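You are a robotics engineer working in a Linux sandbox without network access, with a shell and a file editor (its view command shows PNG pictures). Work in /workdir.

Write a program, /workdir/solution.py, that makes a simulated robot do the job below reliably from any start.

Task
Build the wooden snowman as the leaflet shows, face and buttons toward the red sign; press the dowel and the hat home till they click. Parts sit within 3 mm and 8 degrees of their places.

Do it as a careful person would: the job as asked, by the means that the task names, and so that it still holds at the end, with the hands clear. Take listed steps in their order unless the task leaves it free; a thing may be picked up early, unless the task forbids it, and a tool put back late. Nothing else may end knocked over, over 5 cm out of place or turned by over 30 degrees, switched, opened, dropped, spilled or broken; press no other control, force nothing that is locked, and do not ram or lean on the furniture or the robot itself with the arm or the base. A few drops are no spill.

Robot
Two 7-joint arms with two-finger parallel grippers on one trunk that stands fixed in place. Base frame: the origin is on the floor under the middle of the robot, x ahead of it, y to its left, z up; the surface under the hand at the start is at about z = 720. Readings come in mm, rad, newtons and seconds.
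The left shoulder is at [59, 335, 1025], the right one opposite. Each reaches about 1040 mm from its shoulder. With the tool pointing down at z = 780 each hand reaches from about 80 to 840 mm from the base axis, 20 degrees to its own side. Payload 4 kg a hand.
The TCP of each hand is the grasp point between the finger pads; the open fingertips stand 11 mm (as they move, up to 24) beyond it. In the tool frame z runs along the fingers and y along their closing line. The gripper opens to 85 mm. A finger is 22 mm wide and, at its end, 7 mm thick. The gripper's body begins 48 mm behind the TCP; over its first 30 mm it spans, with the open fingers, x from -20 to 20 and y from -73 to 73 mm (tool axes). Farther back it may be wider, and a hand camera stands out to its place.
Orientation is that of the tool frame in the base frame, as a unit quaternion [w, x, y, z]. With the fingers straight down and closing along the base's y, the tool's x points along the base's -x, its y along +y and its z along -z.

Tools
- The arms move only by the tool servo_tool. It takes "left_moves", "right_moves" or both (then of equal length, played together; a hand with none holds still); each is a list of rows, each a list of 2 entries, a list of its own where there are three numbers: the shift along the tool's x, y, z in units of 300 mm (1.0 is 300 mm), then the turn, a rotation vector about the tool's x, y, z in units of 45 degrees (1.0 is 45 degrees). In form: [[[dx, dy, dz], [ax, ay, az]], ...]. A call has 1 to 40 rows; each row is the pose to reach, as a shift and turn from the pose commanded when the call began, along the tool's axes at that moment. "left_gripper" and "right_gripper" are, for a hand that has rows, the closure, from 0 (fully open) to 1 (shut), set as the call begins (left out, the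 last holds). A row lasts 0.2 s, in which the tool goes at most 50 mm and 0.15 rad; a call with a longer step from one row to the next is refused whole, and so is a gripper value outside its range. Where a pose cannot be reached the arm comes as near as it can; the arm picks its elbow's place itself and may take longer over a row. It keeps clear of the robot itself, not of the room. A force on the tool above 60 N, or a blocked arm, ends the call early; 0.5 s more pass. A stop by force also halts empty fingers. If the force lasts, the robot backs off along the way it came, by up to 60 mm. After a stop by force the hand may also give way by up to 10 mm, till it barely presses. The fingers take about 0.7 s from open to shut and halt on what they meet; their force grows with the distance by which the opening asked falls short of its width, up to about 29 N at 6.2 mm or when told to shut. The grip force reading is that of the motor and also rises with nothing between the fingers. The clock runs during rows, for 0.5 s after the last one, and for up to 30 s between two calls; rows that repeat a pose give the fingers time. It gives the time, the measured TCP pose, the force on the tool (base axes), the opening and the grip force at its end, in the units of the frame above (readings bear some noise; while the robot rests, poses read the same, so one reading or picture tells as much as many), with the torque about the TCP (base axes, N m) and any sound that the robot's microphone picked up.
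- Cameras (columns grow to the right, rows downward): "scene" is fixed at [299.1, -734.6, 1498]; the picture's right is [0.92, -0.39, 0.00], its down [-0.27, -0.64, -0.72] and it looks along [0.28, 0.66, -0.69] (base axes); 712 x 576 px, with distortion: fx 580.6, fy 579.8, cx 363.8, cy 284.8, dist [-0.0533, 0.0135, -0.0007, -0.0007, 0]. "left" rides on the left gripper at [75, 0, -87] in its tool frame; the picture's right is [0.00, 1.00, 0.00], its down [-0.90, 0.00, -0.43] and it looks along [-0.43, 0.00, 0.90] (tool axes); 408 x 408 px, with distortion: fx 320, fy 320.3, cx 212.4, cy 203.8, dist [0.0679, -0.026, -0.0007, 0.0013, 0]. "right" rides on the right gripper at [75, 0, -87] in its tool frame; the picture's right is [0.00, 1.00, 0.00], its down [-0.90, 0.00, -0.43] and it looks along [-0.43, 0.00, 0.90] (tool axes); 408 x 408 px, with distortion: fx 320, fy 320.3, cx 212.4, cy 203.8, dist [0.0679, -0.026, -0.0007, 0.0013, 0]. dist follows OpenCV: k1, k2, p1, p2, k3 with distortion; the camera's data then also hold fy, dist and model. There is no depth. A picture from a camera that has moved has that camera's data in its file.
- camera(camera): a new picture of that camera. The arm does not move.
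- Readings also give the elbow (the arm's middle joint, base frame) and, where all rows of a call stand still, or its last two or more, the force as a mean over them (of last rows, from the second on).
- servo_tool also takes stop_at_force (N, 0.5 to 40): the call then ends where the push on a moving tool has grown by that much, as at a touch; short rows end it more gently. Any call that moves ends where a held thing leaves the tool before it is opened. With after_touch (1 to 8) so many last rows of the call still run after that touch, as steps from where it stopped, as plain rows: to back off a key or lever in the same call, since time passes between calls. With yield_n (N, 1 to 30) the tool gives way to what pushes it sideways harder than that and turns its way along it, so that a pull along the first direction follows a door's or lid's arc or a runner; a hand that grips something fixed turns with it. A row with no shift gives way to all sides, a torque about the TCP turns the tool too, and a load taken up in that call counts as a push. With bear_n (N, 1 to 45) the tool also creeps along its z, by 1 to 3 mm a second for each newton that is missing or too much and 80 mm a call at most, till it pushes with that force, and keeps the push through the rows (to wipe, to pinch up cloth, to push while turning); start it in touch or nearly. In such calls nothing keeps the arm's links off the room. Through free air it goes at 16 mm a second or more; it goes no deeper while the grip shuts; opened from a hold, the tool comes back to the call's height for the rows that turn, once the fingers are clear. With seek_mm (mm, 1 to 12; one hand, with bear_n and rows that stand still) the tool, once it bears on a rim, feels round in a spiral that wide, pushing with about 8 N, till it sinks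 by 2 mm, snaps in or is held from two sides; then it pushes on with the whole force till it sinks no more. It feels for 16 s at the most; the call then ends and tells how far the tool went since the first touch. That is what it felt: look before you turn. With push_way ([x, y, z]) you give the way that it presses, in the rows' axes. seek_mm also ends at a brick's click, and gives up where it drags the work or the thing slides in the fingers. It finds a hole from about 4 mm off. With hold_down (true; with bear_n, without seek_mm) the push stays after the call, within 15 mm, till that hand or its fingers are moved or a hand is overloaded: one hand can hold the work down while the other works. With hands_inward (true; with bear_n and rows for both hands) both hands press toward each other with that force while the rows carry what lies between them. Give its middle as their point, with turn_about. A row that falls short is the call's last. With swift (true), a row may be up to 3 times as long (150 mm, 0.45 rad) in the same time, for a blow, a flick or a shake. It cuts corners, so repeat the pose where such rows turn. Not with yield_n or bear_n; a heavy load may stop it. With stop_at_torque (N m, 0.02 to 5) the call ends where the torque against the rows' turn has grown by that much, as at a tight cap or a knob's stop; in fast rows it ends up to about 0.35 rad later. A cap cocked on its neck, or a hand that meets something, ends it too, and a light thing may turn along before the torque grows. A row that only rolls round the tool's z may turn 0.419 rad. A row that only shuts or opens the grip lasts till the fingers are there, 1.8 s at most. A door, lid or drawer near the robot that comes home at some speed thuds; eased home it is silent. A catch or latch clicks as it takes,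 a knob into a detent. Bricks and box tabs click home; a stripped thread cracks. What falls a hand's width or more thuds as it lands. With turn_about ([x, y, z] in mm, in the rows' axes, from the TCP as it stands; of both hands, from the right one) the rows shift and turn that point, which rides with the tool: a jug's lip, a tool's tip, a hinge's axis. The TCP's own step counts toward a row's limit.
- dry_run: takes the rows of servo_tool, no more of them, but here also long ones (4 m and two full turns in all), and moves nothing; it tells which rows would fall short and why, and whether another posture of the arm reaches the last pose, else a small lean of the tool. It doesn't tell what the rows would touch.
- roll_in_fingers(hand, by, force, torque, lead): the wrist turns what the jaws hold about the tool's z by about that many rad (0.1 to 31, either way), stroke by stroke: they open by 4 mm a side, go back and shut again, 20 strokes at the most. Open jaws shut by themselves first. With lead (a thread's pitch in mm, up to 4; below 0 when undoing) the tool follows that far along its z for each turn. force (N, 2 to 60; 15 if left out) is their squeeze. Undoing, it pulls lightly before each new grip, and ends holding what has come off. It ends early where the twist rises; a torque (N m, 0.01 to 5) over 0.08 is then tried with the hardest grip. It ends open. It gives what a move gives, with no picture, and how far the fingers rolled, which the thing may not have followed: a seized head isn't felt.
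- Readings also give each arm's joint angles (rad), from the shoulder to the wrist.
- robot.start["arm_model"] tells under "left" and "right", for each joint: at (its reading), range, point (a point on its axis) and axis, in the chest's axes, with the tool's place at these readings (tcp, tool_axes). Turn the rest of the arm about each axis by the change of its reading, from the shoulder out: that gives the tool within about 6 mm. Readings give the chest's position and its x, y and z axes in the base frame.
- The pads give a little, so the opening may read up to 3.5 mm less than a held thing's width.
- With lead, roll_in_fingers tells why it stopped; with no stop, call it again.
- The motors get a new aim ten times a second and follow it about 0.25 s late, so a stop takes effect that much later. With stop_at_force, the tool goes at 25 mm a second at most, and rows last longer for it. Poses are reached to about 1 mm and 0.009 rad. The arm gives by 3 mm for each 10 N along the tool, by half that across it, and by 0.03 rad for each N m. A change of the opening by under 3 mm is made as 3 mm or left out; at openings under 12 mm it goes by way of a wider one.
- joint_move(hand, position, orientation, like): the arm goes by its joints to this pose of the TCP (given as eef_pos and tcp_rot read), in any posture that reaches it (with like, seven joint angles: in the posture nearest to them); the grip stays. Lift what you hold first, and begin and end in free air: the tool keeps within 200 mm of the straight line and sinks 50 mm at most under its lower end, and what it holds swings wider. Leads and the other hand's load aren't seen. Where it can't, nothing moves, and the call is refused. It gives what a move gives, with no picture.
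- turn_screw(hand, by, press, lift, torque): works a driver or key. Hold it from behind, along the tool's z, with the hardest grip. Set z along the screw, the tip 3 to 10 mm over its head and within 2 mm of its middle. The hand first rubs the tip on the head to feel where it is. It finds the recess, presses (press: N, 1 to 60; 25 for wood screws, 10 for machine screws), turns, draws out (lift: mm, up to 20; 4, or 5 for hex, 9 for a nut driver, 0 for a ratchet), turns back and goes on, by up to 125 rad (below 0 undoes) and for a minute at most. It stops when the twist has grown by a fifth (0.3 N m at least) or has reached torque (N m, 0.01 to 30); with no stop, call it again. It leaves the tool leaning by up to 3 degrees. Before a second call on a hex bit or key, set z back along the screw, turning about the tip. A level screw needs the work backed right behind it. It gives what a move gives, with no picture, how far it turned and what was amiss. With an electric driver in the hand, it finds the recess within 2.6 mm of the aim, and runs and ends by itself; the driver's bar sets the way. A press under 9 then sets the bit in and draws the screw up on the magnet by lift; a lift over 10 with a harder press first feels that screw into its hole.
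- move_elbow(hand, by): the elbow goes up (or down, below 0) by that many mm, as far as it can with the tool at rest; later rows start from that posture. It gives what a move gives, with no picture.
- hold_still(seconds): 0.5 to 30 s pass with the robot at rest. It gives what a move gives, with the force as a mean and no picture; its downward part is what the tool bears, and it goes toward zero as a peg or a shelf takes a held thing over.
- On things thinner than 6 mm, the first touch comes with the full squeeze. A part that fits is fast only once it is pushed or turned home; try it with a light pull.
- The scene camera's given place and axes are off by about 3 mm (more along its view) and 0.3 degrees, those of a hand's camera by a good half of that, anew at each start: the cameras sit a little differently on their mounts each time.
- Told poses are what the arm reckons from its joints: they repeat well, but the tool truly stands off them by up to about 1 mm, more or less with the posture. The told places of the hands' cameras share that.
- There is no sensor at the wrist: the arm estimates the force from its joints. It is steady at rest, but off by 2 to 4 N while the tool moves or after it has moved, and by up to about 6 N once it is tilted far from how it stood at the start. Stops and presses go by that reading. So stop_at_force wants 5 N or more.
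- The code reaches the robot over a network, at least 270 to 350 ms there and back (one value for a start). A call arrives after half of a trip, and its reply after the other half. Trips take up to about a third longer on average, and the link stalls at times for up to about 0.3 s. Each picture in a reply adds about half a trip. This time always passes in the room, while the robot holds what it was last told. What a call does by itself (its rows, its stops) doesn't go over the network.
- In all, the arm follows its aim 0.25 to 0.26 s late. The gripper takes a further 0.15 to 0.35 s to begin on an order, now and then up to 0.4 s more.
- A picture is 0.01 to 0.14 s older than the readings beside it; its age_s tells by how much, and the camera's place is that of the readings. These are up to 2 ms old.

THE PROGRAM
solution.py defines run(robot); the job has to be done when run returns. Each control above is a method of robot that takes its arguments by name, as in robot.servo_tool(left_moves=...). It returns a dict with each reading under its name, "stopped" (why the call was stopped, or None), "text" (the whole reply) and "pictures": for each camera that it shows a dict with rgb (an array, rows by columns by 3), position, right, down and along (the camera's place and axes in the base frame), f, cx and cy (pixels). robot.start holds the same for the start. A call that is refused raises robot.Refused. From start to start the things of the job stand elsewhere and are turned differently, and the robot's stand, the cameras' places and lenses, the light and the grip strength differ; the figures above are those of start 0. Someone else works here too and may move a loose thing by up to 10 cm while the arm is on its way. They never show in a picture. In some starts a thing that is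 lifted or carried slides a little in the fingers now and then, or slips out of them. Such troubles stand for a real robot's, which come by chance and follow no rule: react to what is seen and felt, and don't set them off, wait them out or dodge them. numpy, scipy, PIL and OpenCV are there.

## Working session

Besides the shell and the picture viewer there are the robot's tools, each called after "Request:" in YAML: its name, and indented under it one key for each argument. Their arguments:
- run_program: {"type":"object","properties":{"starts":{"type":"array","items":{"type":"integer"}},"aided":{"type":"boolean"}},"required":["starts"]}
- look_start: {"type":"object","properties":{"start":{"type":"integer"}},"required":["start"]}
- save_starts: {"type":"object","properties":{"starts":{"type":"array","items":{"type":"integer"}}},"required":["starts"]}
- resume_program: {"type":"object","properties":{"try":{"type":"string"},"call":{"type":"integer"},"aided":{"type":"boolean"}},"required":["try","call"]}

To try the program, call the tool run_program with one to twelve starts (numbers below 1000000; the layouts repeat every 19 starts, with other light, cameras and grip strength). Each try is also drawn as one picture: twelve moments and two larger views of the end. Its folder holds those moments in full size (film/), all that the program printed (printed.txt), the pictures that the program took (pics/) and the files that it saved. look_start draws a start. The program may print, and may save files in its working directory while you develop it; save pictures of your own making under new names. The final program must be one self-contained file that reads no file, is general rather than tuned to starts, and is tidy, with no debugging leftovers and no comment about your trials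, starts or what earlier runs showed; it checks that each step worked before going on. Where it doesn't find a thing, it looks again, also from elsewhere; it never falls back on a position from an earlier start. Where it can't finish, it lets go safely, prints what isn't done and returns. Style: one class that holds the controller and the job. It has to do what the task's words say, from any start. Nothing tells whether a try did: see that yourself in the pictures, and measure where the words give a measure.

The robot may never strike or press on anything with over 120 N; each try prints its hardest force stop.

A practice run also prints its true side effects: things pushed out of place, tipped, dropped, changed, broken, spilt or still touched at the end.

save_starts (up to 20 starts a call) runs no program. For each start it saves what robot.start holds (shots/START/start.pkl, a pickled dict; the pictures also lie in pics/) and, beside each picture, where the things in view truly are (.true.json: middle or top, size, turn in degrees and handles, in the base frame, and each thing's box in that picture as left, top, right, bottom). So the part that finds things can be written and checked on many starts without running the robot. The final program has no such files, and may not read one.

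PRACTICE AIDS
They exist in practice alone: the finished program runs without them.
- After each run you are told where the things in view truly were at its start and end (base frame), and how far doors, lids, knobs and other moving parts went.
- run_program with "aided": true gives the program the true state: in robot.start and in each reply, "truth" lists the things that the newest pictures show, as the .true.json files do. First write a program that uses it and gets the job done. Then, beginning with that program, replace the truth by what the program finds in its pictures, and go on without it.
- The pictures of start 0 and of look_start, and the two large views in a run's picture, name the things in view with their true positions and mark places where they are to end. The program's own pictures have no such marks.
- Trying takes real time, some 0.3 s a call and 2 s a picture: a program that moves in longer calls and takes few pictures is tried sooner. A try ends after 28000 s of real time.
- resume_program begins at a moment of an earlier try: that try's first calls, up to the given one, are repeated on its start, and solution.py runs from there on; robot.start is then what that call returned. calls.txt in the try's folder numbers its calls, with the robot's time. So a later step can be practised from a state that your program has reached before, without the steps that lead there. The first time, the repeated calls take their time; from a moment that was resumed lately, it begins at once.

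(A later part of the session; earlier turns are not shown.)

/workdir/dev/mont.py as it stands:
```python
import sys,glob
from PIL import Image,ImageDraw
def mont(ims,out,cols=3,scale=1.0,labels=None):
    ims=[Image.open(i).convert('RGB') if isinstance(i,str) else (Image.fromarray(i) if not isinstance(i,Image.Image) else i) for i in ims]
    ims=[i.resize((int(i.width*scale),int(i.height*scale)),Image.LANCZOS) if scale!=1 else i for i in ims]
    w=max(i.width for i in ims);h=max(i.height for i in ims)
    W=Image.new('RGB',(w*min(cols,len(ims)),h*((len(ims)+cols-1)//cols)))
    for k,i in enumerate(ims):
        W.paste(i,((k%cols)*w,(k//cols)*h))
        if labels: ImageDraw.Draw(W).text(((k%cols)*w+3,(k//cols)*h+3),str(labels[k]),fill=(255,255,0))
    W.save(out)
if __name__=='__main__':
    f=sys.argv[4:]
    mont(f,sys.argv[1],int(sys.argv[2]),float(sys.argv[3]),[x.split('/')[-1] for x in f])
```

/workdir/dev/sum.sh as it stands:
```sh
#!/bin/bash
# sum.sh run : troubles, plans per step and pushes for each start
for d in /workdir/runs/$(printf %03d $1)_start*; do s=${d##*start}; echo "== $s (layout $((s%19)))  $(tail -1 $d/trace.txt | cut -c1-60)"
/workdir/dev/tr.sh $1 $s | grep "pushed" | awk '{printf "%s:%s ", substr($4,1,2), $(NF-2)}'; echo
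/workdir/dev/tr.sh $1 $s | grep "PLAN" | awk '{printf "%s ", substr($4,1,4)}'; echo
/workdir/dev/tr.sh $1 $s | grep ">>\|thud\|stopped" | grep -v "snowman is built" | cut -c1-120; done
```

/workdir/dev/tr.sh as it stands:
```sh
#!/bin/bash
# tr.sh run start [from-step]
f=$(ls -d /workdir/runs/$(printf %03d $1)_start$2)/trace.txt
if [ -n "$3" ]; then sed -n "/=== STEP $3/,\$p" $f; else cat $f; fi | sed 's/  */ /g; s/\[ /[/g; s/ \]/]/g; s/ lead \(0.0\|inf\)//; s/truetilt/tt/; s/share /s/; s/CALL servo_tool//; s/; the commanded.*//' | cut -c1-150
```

```bash
cd /workdir && dev/sum.sh 41; ls runs | tail -20
```

```text
== 21 (layout 2)  [562 1199s] >> The snowman is built.
do:-0.6 do:-7.5 do:1.9 la:0.3 la:-141.8 bu:-0.8 bu:-95.8 sc:-0.2 sc:-58.5 he:-0.6 he:-49.9 br:-0.3 br:-18.2 cr:-0.2 cr:-12.6 cr:1.6 no:-7.5 no:-12.2 no:65.6 cr:1.3 le:-6.8 le:-15.0 cr:1.6 ri:-6.3 ri:-15.2 tw:-1.7 
dowe larg butt scar head brim crow nose nose left righ butt 
== 23 (layout 4)  [578 1270s] >> The snowman is built.
do:-1.2 do:-9.5 do:1.9 la:0.1 la:-141.7 bu:-0.9 bu:-96.4 sc:-0.8 sc:-57.9 he:-0.3 he:-49.7 br:-0.6 br:-17.5 cr:-0.5 cr:-11.9 cr:2.1 no:-6.7 no:-12.8 no:65.5 cr:2.0 le:-6.7 le:-14.4 cr:1.8 ri:-7.3 ri:-15.2 tw:-1.4 
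dowe larg butt scar scar head brim crow nose nose left righ butt 
[173 372s]  stopped in row 2 (left hand): the held thing left the tool
[175 378s] >> scarf: the fingers missed the scarf
[187 400s]  stopped in row 2 (left hand): the held thing left the tool
== 25 (layout 6)  [748 1621s] >> The snowman is built.
do:1.0 do:-8.5 do:1.6 la:0.1 la:-141.8 bu:-0.3 bu:-87.8 sc:-0.7 sc:-57.7 he:0.0 he:-49.9 br:-0.6 br:-18.0 cr:0.2 cr:-12.2 cr:1.3 no:-6.7 no:-13.6 cr:1.1 no:-4.3 no:-5.0 no:-4.5 no:-4.8 no:-6.7 no:-8.4 cr:1.2 no:-0.7 no:-6.7 no:-9.3 no:65.5 cr:1.0 le:-6.8 le:-15.1 cr:1.0 ri:-6.1 ri:-15.6 tw:-1.9 
dowe larg butt scar head brim crow nose nose nose nose left righ head 
[381 796s]  None ['heard: thud, thud']
== 26 (layout 7)  [656 1410s] >> Not done: nose, left twig, right twig
do:-0.7 do:-9.6 do:1.9 la:-0.6 la:-142.0 bu:-0.2 bu:-96.1 sc:1.1 sc:-46.9 he:-0.6 he:-49.7 br:-0.6 br:-18.0 cr:-0.5 cr:-12.3 cr:1.3 no:-6.0 no:-10.2 cr:1.2 no:0.2 no:-1.7 no:3.4 no:-2.2 no:0.5 cr:1.1 no:3.6 no:3.7 no:3.9 no:3.7 no:4.1 
dowe larg butt scar head brim crow nose nose nose nose nose nose nose 
[102 222s] >> REFUSED joint_move it found no way there; nothing moved
[169 366s]  stopped in row 2 (left hand): the held thing left the tool
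[367 776s]  None ['heard: thud']
[511 1073s] >> nose: cannot see the head
[548 1167s] >> nose: cannot see the head
[583 1251s] >> nose: cannot see the head
[615 1322s] >> nose: cannot see the head
[647 1392s] >> nose: cannot see the head
[656 1410s] >> Not done: nose, left twig, right twig
== 28 (layout 9)  [556 1212s] >> The snowman is built.
do:-1.1 do:-9.3 do:1.5 la:-0.5 la:-142.0 bu:-0.2 bu:-95.6 sc:0.5 sc:-57.9 he:-0.7 he:-50.2 br:-0.9 br:-17.9 cr:-0.3 cr:-11.0 cr:1.3 no:-6.2 no:-12.3 no:65.6 cr:1.3 le:-6.1 le:-15.4 cr:1.3 ri:-6.2 ri:-15.4 tw:-2.0 
dowe larg butt scar head brim crow nose nose left righ 
[179 378s]  stopped in row 2 (left hand): the held thing left the tool
== 29 (layout 10)  [448 1067s] >> Not done: scarf, head, brim, crown, nose, lef
do:0.4 do:-9.7 do:2.1 la:-0.3 la:-143.3 bu:-0.6 bu:-95.6 sc:2.0 sc:-55.6 
dowe larg butt butt scar 
[104 220s] >> REFUSED joint_move it found no way there; nothing moved
[208 442s]  stopped in row 9 (left hand): the held thing left the tool
[252 546s] >> scarf: cannot see the scarf
[290 643s] >> scarf: cannot see the scarf
[330 741s] >> scarf: cannot see the scarf
[368 841s] >> scarf: cannot see the scarf
[408 945s] >> scarf: cannot see the scarf
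[446 1050s] >> scarf: cannot see the scarf
[448 1067s] >> Not done: scarf, head, brim, crown, nose, left twig, right twig
== 30 (layout 11)  [659 1431s] >> The snowman is built.
do:0.2 do:-10.2 do:2.1 la:-0.1 la:-141.8 bu:-0.5 bu:-96.0 sc:0.6 sc:-58.0 he:-0.0 he:-49.7 br:-0.2 br:-17.6 cr:5.7 cr:5.3 cr:-0.6 cr:-12.9 cr:0.5 no:-6.6 no:-13.2 no:65.5 cr:1.5 le:-6.4 le:-15.2 cr:0.7 ri:-6.5 ri:-15.2 tw:-2.7 cr:3.1 
dowe larg butt scar head head brim crow nose nose nose left righ butt 
[365 736s] >> REFUSED joint_move it found no way there; nothing moved
[365 736s] >> nose: there is no free way to the nose
[409 839s] >> REFUSED joint_move it found no way there; nothing moved
[411 841s] >> REFUSED joint_move it found no way there; nothing moved
[413 844s] >> REFUSED joint_move it found no way there; nothing moved
== 31 (layout 12)  [521 1130s] >> Not done: nose, left twig, right twig
do:-0.0 do:-10.1 do:1.9 la:-0.8 la:-141.2 bu:-1.0 bu:-95.4 sc:0.4 sc:-58.3 he:-0.9 he:-50.0 br:-0.9 br:-17.2 cr:-0.7 cr:-12.1 cr:2.7 no:-7.0 no:-13.3 no:65.7 
dowe larg butt scar head brim crow nose nose nose nose nose nose 
[352 735s] >> nose: no hand can get there
[384 811s] >> nose: no hand can get there
[416 887s] >> nose: no hand can get there
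[449 965s] >> nose: no hand can get there
[521 1130s] >> Not done: nose, left twig, right twig
== 32 (layout 13)  [632 1402s] >> The snowman is built.
do:0.1 do:-9.9 do:2.6 la:-0.8 la:-141.9 bu:-0.6 bu:-96.3 sc:-0.5 sc:-58.5 he:-0.6 he:-49.8 br:-0.9 br:-17.8 cr:-0.1 cr:-12.2 cr:1.6 no:-6.8 no:-9.7 no:64.4 cr:2.9 le:-6.1 le:-15.7 cr:1.5 ri:-7.0 ri:-15.0 tw:-0.8 cr:3.6 
dowe larg butt scar head brim crow nose nose nose left righ butt head 
[104 213s] >> REFUSED joint_move it found no way there; nothing moved
[106 214s] >> REFUSED joint_move it found no way there; nothing moved
[108 216s] >> REFUSED joint_move it found no way there; nothing moved
[338 710s] >> nose: the fingers missed the nose
[379 805s] >> REFUSED joint_move it found no way there; nothing moved
[381 807s] >> REFUSED joint_move it found no way there; nothing moved
== 33 (layout 14)  [221 474s] >> Not done: scarf, head, brim, crown, nose, left
do:1.8 do:-7.1 do:2.3 la:-0.8 la:-141.7 bu:-0.3 bu:-96.2 sc:1.1 sc:-55.5 
dowe larg butt scar scar 
[185 384s]  stopped in row 2 (left hand): the held thing left the tool
[188 386s]  None ['heard: thud']
[221 474s] >> scarf: there is no free way to the snowman with the scarf
[221 474s] >> scarf: there is no free way to a free place on the board
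[221 474s] >> scarf: there is no free way to a free place on the board
[221 474s] >> scarf: there is no free way to a free place on the board
[221 474s] >> scarf: there is no free way to a free place on the board
[221 474s] >> scarf: there is no free way to a free place on the board
[221 474s] >> Not done: scarf, head, brim, crown, nose, left twig, right twig
== 35 (layout 16)  [518 1156s] >> Not done: nose, left twig, right twig
do:1.0 do:-7.9 do:2.3 la:-0.6 la:-141.3 bu:-0.4 bu:-95.8 sc:1.0 sc:-57.1 he:-0.3 he:-49.9 br:0.1 br:-18.3 cr:-0.4 cr:-11.7 
dowe larg butt scar head brim crow nose nose nose nose nose nose nose 
[102 217s] >> REFUSED joint_move it found no way there; nothing moved
[342 718s]  stopped in row 16 (right hand): the held thing left the tool
[342 722s] >> nose: the nose slipped out of the fingers
[377 816s] >> nose: no hand can get there
[408 892s] >> nose: no hand can get there
[439 967s] >> nose: no hand can get there
[472 1045s] >> nose: no hand can get there
[505 1122s] >> nose: no hand can get there
[518 1156s] >> Not done: nose, left twig, right twig
== 36 (layout 17)  [598 1280s] >> The snowman is built.
do:1.9 do:-7.8 do:1.8 la:0.3 la:-141.6 bu:-0.7 bu:-95.4 sc:0.5 sc:-56.8 he:-0.7 he:-49.8 br:-0.5 br:-17.8 cr:-0.3 cr:-12.5 cr:1.3 no:-6.6 no:-13.4 no:65.7 cr:1.5 le:-6.7 le:-14.8 cr:1.3 ri:-7.2 ri:-15.6 tw:-1.6 cr:2.9 
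dowe larg butt scar head brim crow nose nose left righ butt 
038_start2
039_start19
039_start20
039_start22
039_start24
039_start27
039_start34
040_start34
041_start21
041_start23
041_start25
041_start26
041_start28
041_start29
041_start30
041_start31
041_start32
041_start33
041_start35
041_start36
```

```bash
cd /workdir && dev/tr.sh 41 25 scarf | head -120
```

```text
[171 385s] === STEP scarf
[173 390s] inspect scarf l 1 [454.8 436.4 729.2] az 175.5 tilt 2.5 s0.94 err [-5.2 -1.6 -0.8] yaw 0.5 tt 0
[175 394s] inspect scarf l 2 [454.8 436.3 729.] az 175.5 tilt 2.2 s0.93 err [-5.2 -1.7 -1.] yaw 0.5 tt 0
[175 394s] PLAN scarf left cost 28 pick az 50 tilt 0 camaz 1 put az 5 tilt 0 camaz 5 [595. 35. 834.] yaw -180 grip [-0. 0. 19.6]
[177 398s] take scarf l 1 [455. 435.9 729.9] az 175.7 tilt 0.0 s0.94 err [-5. -2.1 -0.1] yaw 0.7 tt 0
[185 413s] see_load scarf l 1 [572. 44.9 924.5] az -179.8 tilt 0.7 s0.81 err [-5. -3.1 0.5] yaw 1.2 tt 1
[185 413s] see_host stand l 1 [595.7 35.2 736.] az -179.8 tilt 0.0 s0.98 err [0.7 0.2 0.] yaw 0.2 tt 0
[185 413s] see_host dowel l 1 [595.3 36.8 810.] az 0.1 tilt 0.2 s0.97 err [0.3 0.8 0.] yaw 30.1 tt 1
[196 429s] see_load scarf l 1 [595.5 36.8 885.3] az 179.7 tilt 4.1 s0.77 err [-4.5 -2.2 1.3] yaw -0.3 tt 6
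[196 429s] pushed scarf short -0.7 clicks 1
[200 436s] pushed scarf short -57.7 clicks 1
[207 450s] inspect scarf l 1 [595.7 35.4 834.1] az 178.9 tilt 0.7 s0.93 err [-4.3 -2.6 0.1] yaw -0.1 tt 0
[209 454s] inspect scarf l 2 [595.6 35.3 834.2] az 179.4 tilt 0.8 s0.93 err [-4.4 -2.7 0.2] yaw 0.4 tt 0
[209 454s] === DONE scarf
[209 454s] === STEP head
[211 458s] inspect head l 1 [489.9 221.9 741.7] az 13.3 tilt 1.0 s0.98 lead 0.9 err [-0.1 0.9 -0.3] yaw 1.3 tt 0
[213 461s] inspect head l 2 [490.2 221.3 742.1] az 12.4 tilt 0.6 s0.92 lead 2.9 err [0.2 0.3 0.1] yaw 0.4 tt 0
[213 461s] PLAN head left cost 12 pick az 146 tilt 0 camaz 27 put az -165 tilt 0 camaz -165 [595. 35. 854.] yaw 180 grip [-0. -0. 11.1]
[215 468s] take head l 1 [489.8 220.7 742.] az 12.2 tilt 0.0 s0.95 err [-0.2 -0.3 -0.] yaw 0.2 tt 0
[224 486s] see_load head l 1 [608.7 36.1 935.5] az -180.0 tilt 0.6 s0.85 err [0.7 0.1 0.5] yaw 0.0 tt 1
[224 486s] see_host stand l 1 [595.6 35.2 736.] az 179.8 tilt 0.0 s1.00 err [0.6 0.2 0.] yaw -0.2 tt 0
[224 486s] see_host dowel l 1 [596.5 35.1 810.] az -0.4 tilt 0.5 s1.00 err [0.5 0.1 -0.] yaw 29.6 tt 0
[234 500s] pushed head short 0.0 clicks 1
[237 504s] pushed head short -49.9 clicks 1
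[243 514s] inspect head l 1 [595. 34.1 854.4] az -179.6 tilt 0.4 s0.88 lead 4.6 err [-0. -0.9 0.4] yaw 0.4 tt 0
[245 520s] inspect head l 2 [594.7 34.1 854.6] az -179.9 tilt 0.5 s0.89 lead 6.2 err [-0.3 -0.9 0.6] yaw 0.1 tt 0
[245 520s] === DONE head
[245 520s] === STEP brim
[247 524s] inspect brim r 1 [655. -185.4 737.5] az 0.3 tilt 1.1 s0.85 err [-0. -0.4 0.5] yaw -179.7 tt 0
[249 528s] inspect brim r 2 [655. -185.1 736.8] az 0.4 tilt 0.8 s0.87 err [-0. -0.1 -0.2] yaw -179.6 tt 0
[249 528s] PLAN brim right cost 14 pick az -131 tilt 0 camaz 165 put az 46 tilt 0 camaz 46 [595. 35. 872.] yaw -119 grip [-0. 0. 11.2]
[251 533s] take brim r 1 [654.6 -185.1 737.5] az 0.4 tilt 0.0 s0.89 err [-0.4 -0.1 0.5] yaw -179.6 tt 0
[261 559s] see_load brim r 1 [571.5 10.7 901.4] az -119.3 tilt 1.2 s0.86 err [-0.5 -0.3 0.4] yaw -179.3 tt 1
[261 559s] see_host stand r 1 [594.8 35. 736.] az -179.5 tilt 0.0 s0.98 err [-0.2 0. 0.] yaw 0.5 tt 0
[261 559s] see_host dowel r 1 [594.7 34.4 810.] az 0.8 tilt 0.3 s1.00 err [-0.3 -0.6 0.] yaw 30.8 tt 0
[270 571s] pushed brim short -0.6 clicks 1
[273 575s] pushed brim short -18.0 clicks 1
[278 586s] inspect brim l 1 [594. 34.9 872.4] az -118.8 tilt 0.3 s0.91 err [-1. -0.1 0.4] yaw -178.8 tt 0
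[280 593s] inspect brim l 2 [594.5 35.8 872.7] az -118.5 tilt 0.3 s0.89 err [-0.5 0.8 0.7] yaw -178.5 tt 0
[280 593s] === DONE brim
[280 593s] === STEP crown
[282 597s] inspect crown r 1 [617.1 -345. 738.3] az -0.4 tilt 0.6 s0.95 err [-0.9 1. -0.7] yaw 134.6 tt 0
[284 601s] inspect crown r 2 [617.7 -346.1 739.6] az -0.9 tilt 0.6 s0.94 err [-0.3 -0.1 0.6] yaw 134.1 tt 0
[284 601s] PLAN crown right cost 23 pick az -159 tilt 0 camaz 29 put az -89 tilt 0 camaz -89 [595. 35. 888.] yaw -119 grip [-0. 0. 12.]
[286 607s] take crown r 1 [617.7 -346.1 739.] az -0.9 tilt 0.0 s1.00 err [-0.3 -0.1 0.] yaw 134.1 tt 0
[295 628s] see_load crown r 1 [582.5 48.2 931.5] az -119.3 tilt 0.9 s1.00 err [-0.5 1.2 0.5] yaw 134.7 tt 0
[295 628s] see_host stand r 1 [594.8 35. 736.] az -179.5 tilt 0.0 s1.00 err [-0.2 -0. 0.] yaw 0.5 tt 0
[295 628s] see_host dowel r 1 [594.6 35.1 810.] az 0.0 tilt 0.1 s1.00 err [-0.4 0.1 -0.] yaw 30.0 tt 0
[304 640s] pushed crown short 0.2 clicks 1
[309 645s]  None ['heard: snap']
[310 648s] pushed crown short -12.2 clicks 2
[315 660s] inspect crown l 1 [594.8 32.5 888.7] az -118.8 tilt 1.2 s0.94 err [-0.2 -1.5 -0.3] yaw 135.2 tt 0
[317 664s] inspect crown l 2 [594.8 34.1 889.4] az -120.2 tilt 1.8 s0.90 err [-0.2 0.1 0.4] yaw 133.8 tt 0
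[317 664s] === DONE crown
[317 664s] === STEP nose
[319 668s] inspect nose l 1 [535.7 304.9 741.9] az -174.8 tilt 91.4 s0.99 err [0.7 -0.1 -0.1] yaw 1.1 tt 0
[321 672s] inspect nose l 2 [535.7 305. 742.2] az 168.8 tilt 90.1 s0.97 err [0.7 -0. 0.2] yaw 0.3 tt 0
[321 672s] PLAN nose right cost 68 pick az 0 tilt 45 camaz -180 put az -0 tilt 45 camaz 180 [500. 180. 731.] yaw 0 grip [12.1 0. 17.3]
[325 688s] take nose r 1 [534.3 304.8 742.] az -179.9 tilt 90.0 s0.98 err [-0.7 -0.2 0.] yaw 0.1 tt 0
[332 699s] see_load nose r 1 [499.8 180.3 756.7] az -179.9 tilt 90.0 s1.00 err [-1.2 0.3 -0.3] yaw 1.0 tt 2
[342 719s] inspect nose l 1 [501.3 179.7 730.8] az 175.8 tilt 91.7 s0.98 err [0.3 -0.3 -0.2] yaw 1.1 tt 0
[344 722s] inspect nose l 2 [502.1 180. 731.7] az 81.0 tilt 90.0 s1.00 err [1.1 -0. 0.7] yaw 0.5 tt 0
[344 722s] PLAN nose left cost 31 pick az -0 tilt 5 camaz 180 put az -84 tilt 60 camaz -176 [567. 34. 854.] yaw 90 grip [-8.8 0. 21.9]
[346 729s] take nose l 1 [502.2 179.6 731.5] az -0.4 tilt 90.0 s0.97 err [1.2 -0.4 0.5] yaw 0.6 tt 0
[356 752s] see_load nose l 1 [581.7 81.9 875.9] az 22.2 tilt 89.1 s0.92 err [0.7 -0.1 -0.1] yaw 0.5 tt 61
[356 752s] see_host stand l 1 [594.6 36. 736.] az -179.5 tilt 0.0 s1.00 err [-0.4 1. -0.] yaw 0.5 tt 0
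[356 752s] see_host head l 1 [594.7 35.3 854.] az -178.8 tilt 0.6 s0.89 err [-0.3 0.3 -0.] yaw 1.2 tt 0
[359 764s] see_load nose r 1 [560.6 38.9 840.4] az -171.9 tilt 99.0 s0.55 err [17.6 5.9 -15.6] yaw 21.8 tt 61
[359 764s] watch head r 1 [595.2 35.3 853.7] az -178.8 tilt 0.5 s0.88 err [0.2 0.3 -0.3] yaw 1.2 tt 0
[370 782s] pushed crown short 1.3 clicks 2
[376 791s] pushed nose short -6.7 clicks 2
[380 796s] pushed nose short -13.6 clicks 2
[381 796s]  None ['heard: thud, thud']
[387 811s] inspect nose l 1 [569.7 34.6 854.6] az 47.1 tilt 89.4 s0.00 err [183.7 -32.4 128.6] yaw 173.5 tt 54
[393 826s] inspect nose l 1 [569.3 33. 854.4] az 4.3 tilt 80.4 s0.50 err [183.3 -34. 128.4] yaw 174.5 tt 54
[395 833s] inspect nose l 2 [569.3 33.1 853.8] az -2.8 tilt 82.5 s0.25 err [183.3 -33.9 127.8] yaw 164.2 tt 54
[407 867s] inspect nose l 1 [387.7 65.8 729.5] az -170.4 tilt 86.1 s0.87 err [1.7 -1.2 3.5] yaw -1.0 tt 54
[409 871s] inspect nose l 2 [385.9 66.8 725.9] az -150.3 tilt 88.6 s0.88 err [-0.1 -0.2 -0.1] yaw 0.1 tt 54
[409 871s] PLAN nose left cost 45 pick az -172 tilt 5 camaz 8 put az -84 tilt 61 camaz -175 [569. 33. 854.] yaw 90 grip [-8.8 0. 21.9]
[411 876s] take nose l 1 [385.5 66.8 725.5] az -171.9 tilt 90.0 s0.93 err [-0.5 -0.2 -0.5] yaw 0.1 tt 54
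[419 892s] see_load nose l 1 [583. 81.3 873.4] az 38.7 tilt 89.5 s0.94 err [0. 0.3 -0.6] yaw -0.2 tt 115
[419 892s] see_host stand l 1 [594.7 35.9 736.] az 179.7 tilt 0.0 s1.00 err [-0.3 0.9 0.] yaw -0.3 tt 0
[419 892s] see_host head l 1 [595.2 35.2 854.] az -179.1 tilt 1.1 s0.88 err [0.2 0.2 -0.] yaw 0.9 tt 0
[422 903s] see_load nose r 1 [544.5 30.4 851.7] az 22.6 tilt 87.9 s0.72 err [0.5 -3.6 -2.3] yaw -3.6 tt 116
[422 903s] watch head r 1 [594.8 35.2 853.6] az -179.1 tilt 1.0 s0.87 err [-0.2 0.2 -0.4] yaw 0.9 tt 0
[433 921s] pushed crown short 1.1 clicks 2
[441 932s] pushed nose short -4.3 clicks 2
[449 942s] pushed nose short -5.0 clicks 2
[457 953s] pushed nose short -4.5 clicks 2
[465 963s] pushed nose short -4.8 clicks 2
[473 974s] pushed nose short -6.7 clicks 2
[476 977s] pushed nose short -8.4 clicks 2
[483 991s] inspect nose l 1 [565.9 35.9 853.2] az 48.7 tilt 89.0 s0.54 err [60.9 -26.1 121.2] yaw 61.1 tt 14
[487 1004s] inspect nose l 2 [565.7 36.2 853.4] az 42.0 tilt 88.5 s0.49 err [60.7 -25.8 121.4] yaw 60.8 tt 14
[491 1012s] inspect nose l 1 [569.6 32.2 855.] az 12.5 tilt 85.0 s0.51 err [64.6 -29.8 123.] yaw 59.9 tt 14
[493 1018s] inspect nose l 2 [571.2 30.6 855.8] az 149.8 tilt 92.5 s0.36 err [66.2 -31.4 123.8] yaw 49.8 tt 14
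[505 1050s] inspect nose l 1 [507.9 63.5 737.5] az -64.6 tilt 85.6 s0.97 err [2.9 1.5 5.5] yaw -2.3 tt 14
[507 1056s] inspect nose l 2 [504.9 61.6 731.4] az -108.1 tilt 89.6 s0.99 err [-0.1 -0.4 -0.6] yaw 0.1 tt 14
[507 1056s] PLAN nose right cost 32 pick az -62 tilt 5 camaz 118 put az 86 tilt 59 camaz 177 [569. 33. 854.] yaw -89 grip [-8.8 0. 21.9]
[510 1068s] take nose r 1 [504.8 61.3 731.5] az -61.9 tilt 90.0 s0.97 err [-0.2 -0.7 -0.5] yaw 0.1 tt 14
[518 1089s] see_load nose r 1 [591.1 5.2 884.4] az 89.8 tilt 90.0 s0.81 err [0.1 0.2 -0.6] yaw -0.3 tt 69
[518 1089s] see_host stand r 1 [595.6 33.6 736.] az -179.8 tilt 0.0 s1.00 err [-0.4 -0.4 -0.] yaw 0.2 tt 0
[518 1089s] see_host head r 1 [595. 36.6 854.1] az 173.7 tilt 1.4 s0.34 err [-2. 1.6 0.1] yaw 12.7 tt 0
[520 1092s] see_load nose r 1 [594. -3.8 854.3] az 116.2 tilt 90.5 s0.91 err [0. 0.2 0.3] yaw -0.0 tt 69
[520 1092s] see_host stand r 1 [595.5 33.8 736.] az -179.8 tilt 0.0 s1.00 err [-0.5 -0.2 -0.] yaw 0.2 tt 0
[520 1092s] see_host head r 1 [595.7 35.6 854.1] az 168.2 tilt 1.4 s0.57 err [-1.3 0.6 0.1] yaw 7.2 tt 0
[523 1101s] see_load nose l 1 [544.8 46.1 854.2] az 55.3 tilt 89.4 s0.75 err [-0.2 -0.9 0.2] yaw 1.9 tt 69
[523 1101s] watch head l 1 [597. 35.4 853.6] az 168.2 tilt 1.4 s0.73 err [-0. 0.4 -0.4] yaw 7.2 tt 0
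[534 1121s] pushed crown short 1.2 clicks 2
[541 1130s] pushed nose short -0.7 clicks 2
[548 1139s] pushed nose short -6.7 clicks 2
[551 1143s] pushed nose short -9.3 clicks 2
[557 1154s] inspect nose l 1 [568.4 43.7 853.7] az 126.0 tilt 92.7 s1.00 err [0.4 0.7 -0.3] yaw 1.5 tt 58
[562 1170s] inspect nose l 2 [568.2 43.2 853.4] az 133.9 tilt 92.2 s0.95 err [0.2 0.2 -0.6] yaw 0.4 tt 58
[567 1187s] pushed nose short 65.5 clicks 2
[571 1194s] inspect nose l 1 [570.9 41.3 853.9] az 84.3 tilt 90.2 s0.98 err [0.9 -0.7 -0.1] yaw 3.8 tt 60
[575 1205s] inspect nose l 2 [570.7 41.9 854.2] az 43.4 tilt 88.9 s0.97 err [0.7 -0.1 0.2] yaw 1.0 tt 60
[575 1205s] === DONE nose
[575 1205s] === STEP left twig
[577 1210s] inspect left twig l 1 [515.5 397.2 742.6] az 123.1 tilt 90.5 s0.88 err [0.5 0.2 0.6] yaw 0.1 tt 0
```

```bash
cd /workdir && cat dev/pick.py dev/fits.py dev/lib.py dev/calls.py dev/state.py; python dev/pick.py 41:25,359 41:25,359f 41:25,422 41:25,422f
```

```text
# pick.py run:start,n [run:start,n ...] : overlays of the logged fits at these calls; 'f' suffix = full picture
exec(open('/workdir/dev/lib.py').read())
ims=[];lab=[];C={}
for a in sys.argv[1:]:
    r,n=a.split(','); full=n.endswith('f'); n=int(n.rstrip('f'))
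    if r not in C: C[r]=load(r)
    e=min(C[r],key=lambda e:abs(e['n']-n)); v=mkview(e)
    fits=[(Record(**f[3]) if f[3] else PARTS[f[0]],f[1]) for f in e["fits"] if f[0]!="stand" or len(e["fits"])==1]
    if fits and not full: ims.append(overlay(v,fits,400))
    else:
        im=cv2.resize(u8(v.image),(400,400),interpolation=cv2.INTER_AREA)
        for p,T in fits:
            for u in project(v,carried(T,outline(p,T,v)[0]))*400/408: cv2.circle(im,tuple(int(x) for x in (u*16).round()),8,(0,255,0),-1,cv2.LINE_AA,4)
        ims.append(im)
    lab.append(f"{r} {e['n']} {e['hand'][0]} {e['tag']} "+' '.join(f'{f[0][:4]}{f[2]:.2f}' for f in e['fits']))
mont(ims,'/workdir/v/a.png',min(4,len(ims)),1,lab)
# fits.py run [filter-substring] [first] [last] : overlays of logged fits
exec(open('/workdir/dev/lib.py').read())
L=load(sys.argv[1]); pat=sys.argv[2] if len(sys.argv)>2 else ''; lo=int(sys.argv[3]) if len(sys.argv)>3 else 0; hi=int(sys.argv[4]) if len(sys.argv)>4 else 99999
ims=[];lab=[]
for e in L:
    key=e['tag']+' '+' '.join(f[0] for f in e['fits'])
    if lo<=e['n']<=hi and any(p in key for p in pat.split(',')):
        v=mkview(e)
        if e['fits']: ims.append(overlay(v,[(Record(**f[3]) if f[3] else PARTS[f[0]],f[1]) for f in e["fits"] if f[0]!="stand" or len(e["fits"])==1],330))
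        else: ims.append(cv2.resize(u8(v.image),(330,330),interpolation=cv2.INTER_AREA))
        lab.append(f"{e['n']} {e['hand'][0]} {key} "+' '.join(f'{f[2]:.2f}' for f in e['fits']))
mont(ims[:15],'/workdir/v/a.png',5,1,lab); print(len(ims))
import pickle,glob,sys,time,json
for _f in sorted(glob.glob('/workdir/src/[a-d]_*.py')): exec(compile(open(_f).read(),_f,'exec'))
sys.path.insert(0,'/workdir/dev')
from mont import mont
np.set_printoptions(suppress=True,linewidth=200,precision=2)
def campose(p): return pose(p['position'],Rotation.from_matrix(np.column_stack([p['right'],p['down'],p['along']])).as_matrix())
def tl(r,h): return campose(r['pictures'][h])@inverse(MOUNT) if h+'_eef_pos' not in r else pose(r[h+'_eef_pos'],Rotation.from_quat(r[h+'_tcp_rot'],scalar_first=True).as_matrix())
def oldviews(run):
    return {t:make_view(r['pictures'][c],c,tl(r,c),MOUNT,r.get(c+'_gripper_width',85),np.ones(3)) for t,c,r in pickle.load(open(glob.glob(f'/workdir/runs/{run}*')[0]+'/log.pkl','rb')) if c!='scene'}
def overlay(view,items,size=380,zoom=None,showfree=False):
    """items: (part,frame)"""
    P=[project(view,carried(T,outline(p,T,view)[0])) for p,T in items]
    A=np.concatenate(P); H,W=view.free.shape; A=A[(A>0).all(1)&(A<W).all(1)]
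    if not len(A): A=np.array([[0,0],[W,H]])
    c=(A.min(0)+A.max(0))/2; z=zoom or size/(np.ptp(A,axis=0).max()+24)
    M=np.array([[z,0,size/2-z*c[0]],[0,z,size/2-z*c[1]]])
    src=view.image*(1 if not showfree else (0.6+0.4*view.free[...,None]))
    im=cv2.warpAffine(np.clip(src,0,255).astype(np.uint8),M,(size,size),flags=cv2.INTER_CUBIC)
    for p in P:
        for u in p@M[:,:2].T+M[:,2]: cv2.circle(im,tuple(int(x) for x in (u*16).round()),14,(0,255,0),-1,cv2.LINE_AA,4)
    return im
def rundir(run):
    run=str(run)
    if '/' in run: return run
    r,_,st=run.partition(':')
    if r=='-': r=sorted(glob.glob('/workdir/runs/*'))[-1].split('/')[-1][:3]
    return sorted(glob.glob(f'/workdir/runs/{int(r):03d}_start{st or "*"}'))[0]
def load(run): return pickle.load(open(rundir(run)+'/log.pkl','rb'))
def mkview(e,mount=None):
    g=balance(e['pic']['rgb'],e['gains'])
    return make_view(e['pic'],e['hand'],e['tool'],e['mount'] if mount is None else mount,e['opening'],g)
def u8(a): return np.clip(a,0,255).astype(np.uint8)
NAMES={'large ball':'large ball','buttoned ball':'buttoned ball','felt scarf':'scarf','snowman head':'head','hat brim':'brim','carrot nose':'nose','long dowel':'dowel','hat crown':'crown','log stand':'stand'}
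def truth_poses(truth):
    out={}
    for t in truth:
        c=np.array(t['centre'],float); n=NAMES.get(t['name'])
        if t['name']=='twig arm': n='left twig' if t['yaw']>0 else 'right twig'
        if n is None: continue
        T=pose(c)@turn(Z*(t['yaw']-90))
        if t['tilt']>170: T=T@turn(X*180)
        if n in('nose','left twig','right twig'): T=along(c,heading(t['yaw']),Z)
        if n=='stand': T[2,3]-=7; out['sign']=T@SIGN_AT
        if n=='brim': T[2,3]+=.5
        if n=='scarf': T=T@pose((4.5,2.5,0))
        out[n]=T
    return out
RUNS=['8:0']+[f'9:{k}' for k in (2,3,5,7,8,9,11,12,15,16,17)]
def alltruth(L):
    o={}
    for e in L: o={**truth_poses(e['truth']),**o}
    return o
def builder(run, step='end'):
    exec(''.join(open(f).read() for f in sorted(glob.glob('/workdir/src/[e-y]_*.py'))), globals())
    n,blob=pickle.load(open(rundir(run)+'/states.pkl','rb'))[step]
    b=SnowmanBuilder.__new__(SnowmanBuilder); vars(b).update(pickle.loads(blob)); b.trace=lambda *a,**k:None; b.built=set(b.built); vars(b).setdefault('tried',[])
    return b
# calls.py run first last hand
exec(open('/workdir/dev/lib.py').read())
C=pickle.load(open(rundir(sys.argv[1])+'/calls.pkl','rb')); lo,hi=int(sys.argv[2]),int(sys.argv[3])
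for n,name,k,aim,fn,r in C:
    if lo<=n<=hi and name!='camera':
        h='left' if 'left_moves' in k or k.get('hand')=='left' else 'right'
        T=tl(r|{'pictures':{}},h)
        print(n,fn[:8],h[0],k.get(h+'_moves'),f"{r['clock']:.0f}",'at',place(T).round(1),'rot',turn_of(T@inverse(aim[h])).round(1),'prevaim-at',(place(aim[h])-place(T)).round(1),'F',np.array(r[h+'_ft_force']),'w',r[h+'_gripper_width'],r[h+'_finger_force'])
# state.py run step -> writes dev/_state.py, prints call number
exec(open('/workdir/dev/lib.py').read())
import base64
n,blob=pickle.load(open(rundir(sys.argv[1])+'/states.pkl','rb'))[sys.argv[2]]
open('/workdir/dev/_state.py','w').write(f"STATE = {base64.b64encode(blob)!r}\n"); print(rundir(sys.argv[1]),'call',n)
```

View /workdir/v/a.png

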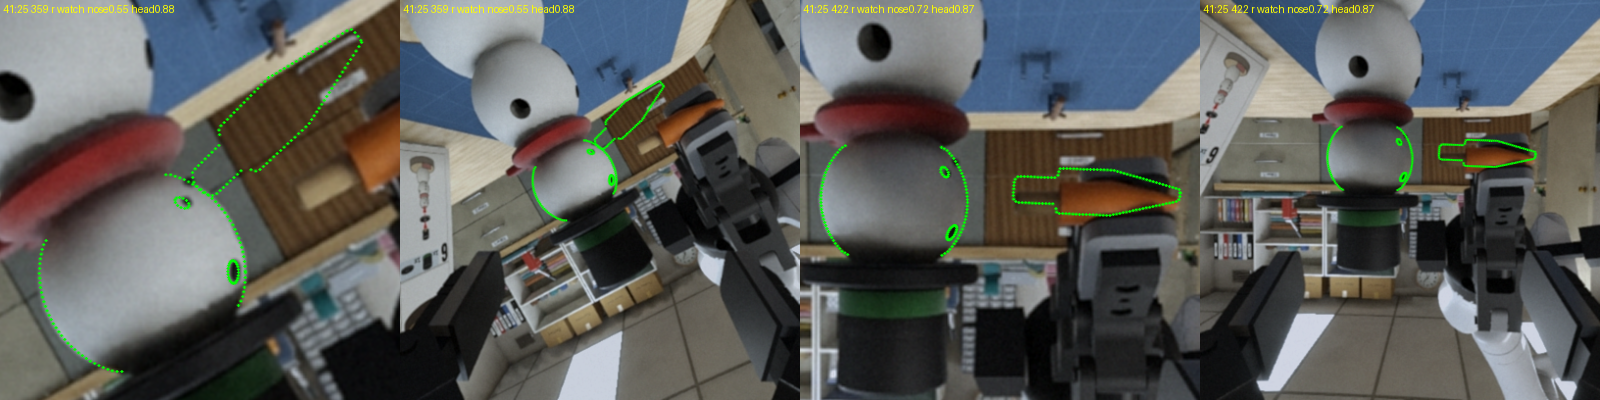

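```bash
cd /workdir && dev/tr.sh 41 26 nose | head -90
```

```text
[300 629s] === STEP nose
[302 634s] inspect nose l 1 [535.2 254.6 741.8] az -169.5 tilt 90.4 s0.97 err [0.2 -0.4 -0.2] yaw -0.0 tt 0
[304 638s] inspect nose l 2 [535.1 254.6 742.2] az -10.5 tilt 89.5 s0.98 err [0.1 -0.4 0.2] yaw -0.1 tt 0
[304 638s] PLAN nose right cost 67 pick az -0 tilt 45 camaz 180 put az -0 tilt 45 camaz 180 [500. 120. 731.] yaw 0 grip [12.1 0. 17.3]
[309 659s] take nose r 1 [535.2 254.6 742.] az -0.2 tilt 90.0 s1.00 err [0.2 -0.4 0.] yaw -0.2 tt 0
[316 670s] see_load nose r 1 [500.1 119.2 756.4] az -0.2 tilt 90.0 s1.00 err [0.1 -0.8 0.4] yaw -0.2 tt 0
[326 691s] inspect nose l 1 [500.3 119.7 731.1] az 179.3 tilt 91.6 s0.96 err [0.3 -0.3 0.1] yaw 0.2 tt 0
[328 694s] inspect nose l 2 [500.6 119.8 731.6] az 113.3 tilt 90.3 s0.98 err [0.6 -0.2 0.6] yaw -0.2 tt 0
[328 694s] PLAN nose right cost 30 pick az -0 tilt 5 camaz 180 put az 84 tilt 60 camaz 175 [570. -17. 854.] yaw -91 grip [-8.8 0. 21.9]
[331 704s] take nose r 1 [501. 119.8 731.5] az 179.6 tilt 90.0 s0.97 err [1. -0.2 0.5] yaw -0.4 tt 0
[340 728s] see_load nose r 1 [596.1 -52.6 874.4] az -155.8 tilt 90.2 s0.93 err [0.1 -0.6 -0.6] yaw 0.3 tt 60
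[340 728s] see_host stand r 1 [595.2 -18.7 736.] az 179.4 tilt 0.0 s1.00 err [-0.8 -1.7 -0.] yaw -0.6 tt 0
[340 728s] see_host head r 1 [595.3 -18.9 854.] az 178.7 tilt 0.5 s0.81 err [-0.7 -0.9 -0.] yaw -0.3 tt 0
[343 738s] see_load nose l 1 [527.1 -16. 851.6] az 9.4 tilt 75.1 s0.70 err [-16.9 2. -3.4] yaw 27.6 tt 61
[343 738s] watch head l 1 [595.7 -18.9 853.7] az 178.7 tilt 0.5 s0.82 err [-0.3 -0.9 -0.3] yaw -0.3 tt 0
[353 756s] pushed crown short 1.3 clicks 2
[362 770s] pushed nose short -6.0 clicks 2
[366 776s] pushed nose short -10.2 clicks 2
[367 776s]  None ['heard: thud']
[373 792s] inspect nose r 1 [568.5 -18.6 853.8] az -174.2 tilt 90.9 s0.27 err [-19.5 -123.6 121.8] yaw -75.7 tt 63
[378 807s] inspect nose r 1 [570.5 -18.5 855.9] az -21.2 tilt 88.3 s0.56 err [-17.5 -123.5 123.9] yaw -82.4 tt 63
[380 814s] inspect nose r 2 [572.7 -17.9 853.8] az -15.5 tilt 87.3 s0.40 err [-15.3 -122.9 121.8] yaw -77.2 tt 63
[392 844s] inspect nose l 1 [590.6 107.4 738.3] az -102.0 tilt 95.8 s1.00 err [2.6 2.4 6.3] yaw -2.0 tt 63
[394 848s] inspect nose l 2 [587.6 105.9 731.6] az -116.1 tilt 90.5 s0.99 err [-0.4 0.9 -0.4] yaw -0.0 tt 63
[394 848s] PLAN nose left cost 43 pick az 75 tilt 0 camaz -105 put az -90 tilt 60 camaz 180 [570. -17. 854.] yaw 90 grip [-8.5 0. 20.2]
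[396 854s] take nose l 1 [587.4 105.5 731.5] az -105.0 tilt 90.0 s0.97 err [-0.6 0.5 -0.5] yaw 0.0 tt 63
[404 874s] see_load nose l 1 [595.8 19.3 874.2] az -132.3 tilt 90.2 s0.95 err [-0.2 0.3 0.2] yaw 0.4 tt 121
[404 874s] see_host stand l 1 [595.7 -15.6 736.] az -179.7 tilt 0.0 s1.00 err [-0.3 1.4 -0.] yaw 0.3 tt 0
[404 874s] see_host head l 1 [595.5 -17.9 854.] az -169.0 tilt 0.7 s0.52 err [-1.5 -0.9 0.] yaw -9.0 tt 0
[407 882s] see_load nose r 1 [525.7 -35.3 857.6] az -2.1 tilt 78.1 s0.77 err [-19.3 -7.3 3.6] yaw -19.3 tt 121
[407 882s] watch head r 1 [597.3 -17.6 853.3] az -169.0 tilt 0.6 s0.70 err [0.3 -0.6 -0.7] yaw -9.0 tt 0
[418 902s] pushed crown short 1.2 clicks 2
[424 912s] pushed nose short 0.2 clicks 2
[431 921s] pushed nose short -1.7 clicks 2
[436 928s] pushed nose short 3.4 clicks 2
[443 937s] pushed nose short -2.2 clicks 2
[449 945s] pushed nose short 0.5 clicks 2
[454 954s] see_load nose l 1 [549. -26.9 892.5] az -155.2 tilt 91.4 s0.38 err [-16. -12.9 -1.5] yaw -34.6 tt 124
[454 954s] see_host stand l 1 [596.6 -17. 736.] az -179.7 tilt 0.0 s1.00 err [-1.4 1. 0.] yaw 0.3 tt 0
[454 954s] see_host head l 1 [598. -20.1 853.9] az -166.4 tilt 1.3 s0.38 err [1. -1.1 -0.1] yaw 42.6 tt 0
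[456 959s] see_load nose l 1 [578.1 14.7 880.4] az -51.8 tilt 89.7 s0.46 err [-15.9 -13.3 -1.6] yaw -33.7 tt 124
[456 959s] see_host stand l 1 [596.7 -16.9 735.8] az -179.7 tilt 0.0 s1.00 err [-1.3 1.1 -0.2] yaw 0.3 tt 0
[456 959s] see_host head l 1 [596.2 -18. 853.9] az -162.1 tilt 0.9 s0.55 err [-0.8 1. -0.1] yaw 46.9 tt 0
[459 970s] see_load nose r 1 [544.2 -34.6 853.3] az -112.5 tilt 90.6 s0.53 err [-17.8 -15.6 -1.7] yaw -33.5 tt 124
[459 970s] watch head r 1 [597.5 -17.6 853.3] az -162.1 tilt 1.0 s0.63 err [0.5 1.4 -0.7] yaw 46.9 tt 0
[470 989s] pushed crown short 1.1 clicks 2
[475 996s] pushed nose short 3.6 clicks 2
[480 1002s] pushed nose short 3.7 clicks 2
[485 1008s] pushed nose short 3.9 clicks 2
[490 1015s] pushed nose short 3.7 clicks 2
[495 1022s] pushed nose short 4.1 clicks 2
[502 1042s] see_load nose l 1 [550.4 -32.8 892.4] az -2.6 tilt 87.6 s0.29 err [-17.6 -15.8 -1.6] yaw -39.6 tt 124
[502 1042s] see_host stand l 1 [597.1 -17.5 736.] az -179.7 tilt 0.0 s1.00 err [-1.9 0.5 -0.] yaw 0.3 tt 0
[502 1042s] see_host head l 1 [596. -18.6 853.8] az -162.5 tilt 1.2 s0.37 err [-1. 0.4 -0.2] yaw 73.5 tt 1
[504 1048s] see_load nose l 1 [574.9 15.2 852.5] az -96.4 tilt 90.3 s0.40 err [-17.1 -14.8 -1.5] yaw -41.8 tt 124
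[504 1048s] see_host stand l 1 [598. -17.3 736.] az -179.7 tilt 0.0 s1.00 err [-1. 0.7 -0.] yaw 0.3 tt 0
[504 1048s] see_host head l 1 [598. -18.9 854.] az -162.5 tilt 1.2 s0.42 err [1. 0.1 0.] yaw 73.5 tt 1
[511 1073s] see_load nose l 1 [551.7 -32. 891.9] az -12.0 tilt 88.5 s0.24 err [-17.3 -15. -2.1] yaw -40.3 tt 124
[511 1073s] see_host stand l 1 [597.1 -17. 735.9] az 179.9 tilt 0.0 s1.00 err [-1.9 1. -0.1] yaw -0.1 tt 0
[511 1073s] see_host head l 1 [595.8 -18.3 853.9] az -162.5 tilt 1.1 s0.37 err [-1.2 0.7 -0.1] yaw 73.5 tt 1
[511 1073s] >> nose: cannot see the head
[515 1086s] see_load nose l 1 [499.3 -180.1 760.3] az 2.8 tilt 68.5 s0.25 err [-1.7 -22.1 -0.7] yaw 6.1 tt 62
[527 1111s] inspect nose r 1 [501.6 -162.8 734.8] az -89.0 tilt 85.4 s0.62 err [-0.4 -7.8 2.8] yaw -164.0 tt 53
[529 1115s] inspect nose r 2 [501.5 -165.3 730.4] az -90.3 tilt 85.4 s0.58 err [-0.5 -10.3 -1.6] yaw -163.7 tt 53
[529 1115s] PLAN nose right cost 31 pick az -86 tilt 5 camaz 94 put az 102 tilt 61 camaz -167 [573. -27. 854.] yaw -73 grip [-8.8 0. 21.9]
[531 1121s] take nose r 1 [501.5 -165.1 731.5] az -85.8 tilt 90.0 s0.63 err [-0.5 -10.1 -0.5] yaw -163.8 tt 53
[539 1139s] see_load nose r 1 [600. -58.1 873.3] az -148.2 tilt 94.3 s0.37 err [12. 2.9 -0.7] yaw -178.1 tt 141
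[539 1139s] see_host stand r 1 [598.6 -20.3 736.] az 179.9 tilt 0.0 s1.00 err [-0.4 -2.3 -0.] yaw -0.1 tt 0
[539 1139s] see_host head r 1 [598.7 -21.6 853.9] az -156.4 tilt 1.1 s0.38 err [0.7 -2.6 -0.1] yaw 79.6 tt 1
[541 1142s] see_load nose r 1 [587.4 -52.3 901.6] az -1.9 tilt 87.6 s0.45 err [12.4 2.7 -1.4] yaw 178.1 tt 141
[541 1142s] see_host stand r 1 [599. -19.8 736.] az 179.9 tilt 0.0 s1.00 err [0. -1.8 -0.] yaw -0.1 tt 0
[541 1142s] see_host head r 1 [597.7 -20.2 853.9] az -168.3 tilt 1.4 s0.43 err [-0.3 -1.2 -0.1] yaw 67.7 tt 1
[548 1167s] see_load nose r 1 [600.3 -57.7 873.9] az -39.5 tilt 89.7 s0.64 err [12.3 3.3 -0.1] yaw 177.7 tt 141
[548 1167s] see_host stand r 1 [598.5 -20. 736.] az -179.7 tilt 0.0 s1.00 err [-0.5 -2. 0.] yaw 0.3 tt 0
[548 1167s] see_host head r 1 [598.8 -21. 853.9] az -157.4 tilt 0.8 s0.34 err [0.8 -2. -0.1] yaw 78.6 tt 1
[548 1167s] >> nose: cannot see the head
[551 1177s] see_load nose r 1 [502.1 -180.6 755.9] az -3.1 tilt 90.1 s0.41 err [2.1 -12.6 -0.1] yaw 172.9 tt 80
[563 1202s] inspect nose r 1 [500.1 -167.7 731.4] az -83.3 tilt 91.9 s0.97 err [0.1 0.3 -0.6] yaw 0.6 tt 74
[565 1206s] inspect nose r 2 [500.3 -168.3 730.9] az -90.5 tilt 90.2 s0.94 err [0.3 -0.3 -1.1] yaw -0.1 tt 74
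[565 1206s] PLAN nose right cost 31 pick az 94 tilt 5 camaz -86 put az 102 tilt 61 camaz -166 [574. -27. 854.] yaw -72 grip [-8.8 0. 21.9]
[568 1215s] take nose r 1 [500.5 -167.7 731.5] az -86.0 tilt 90.0 s0.96 err [0.5 0.3 -0.5] yaw -0.0 tt 74
[575 1229s] see_load nose r 1 [600.8 -58.9 873.4] az -116.3 tilt 90.8 s1.00 err [0.8 0.1 -0.6] yaw 0.4 tt 18
[575 1229s] see_host stand r 1 [598.8 -19.6 736.] az -179.7 tilt 0.0 s1.00 err [-0.2 -1.6 -0.] yaw 0.3 tt 0
[575 1229s] see_host head r 1 [597.9 -19.3 853.7] az -168.2 tilt 1.2 s0.35 err [-0.1 -0.3 -0.3] yaw 68.8 tt 1
[577 1231s] see_load nose r 1 [587.7 -51. 902.6] az -68.5 tilt 89.9 s0.82 err [0.7 0. -0.4] yaw -0.1 tt 17
[577 1231s] see_host stand r 1 [598.7 -19.4 736.] az -179.7 tilt 0.0 s1.00 err [-0.3 -1.4 0.] yaw 0.3 tt 0
[577 1231s] see_host head r 1 [598.3 -19.7 853.9] az -162.9 tilt 1.0 s0.39 err [0.3 -0.7 -0.1] yaw 74.1 tt 1
[583 1251s] see_load nose r 1 [600.3 -57.2 873.5] az -119.4 tilt 91.0 s1.00 err [0.3 -0.2 -0.5] yaw -0.2 tt 19
[583 1251s] see_host stand r 1 [598.6 -19.4 736.] az 179.9 tilt 0.0 s1.00 err [-0.4 -1.4 0.] yaw -0.1 tt 0
[583 1251s] see_host head r 1 [598. -19.6 853.9] az -165.7 tilt 1.1 s0.31 err [0. -0.6 -0.1] yaw 71.3 tt 1
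```

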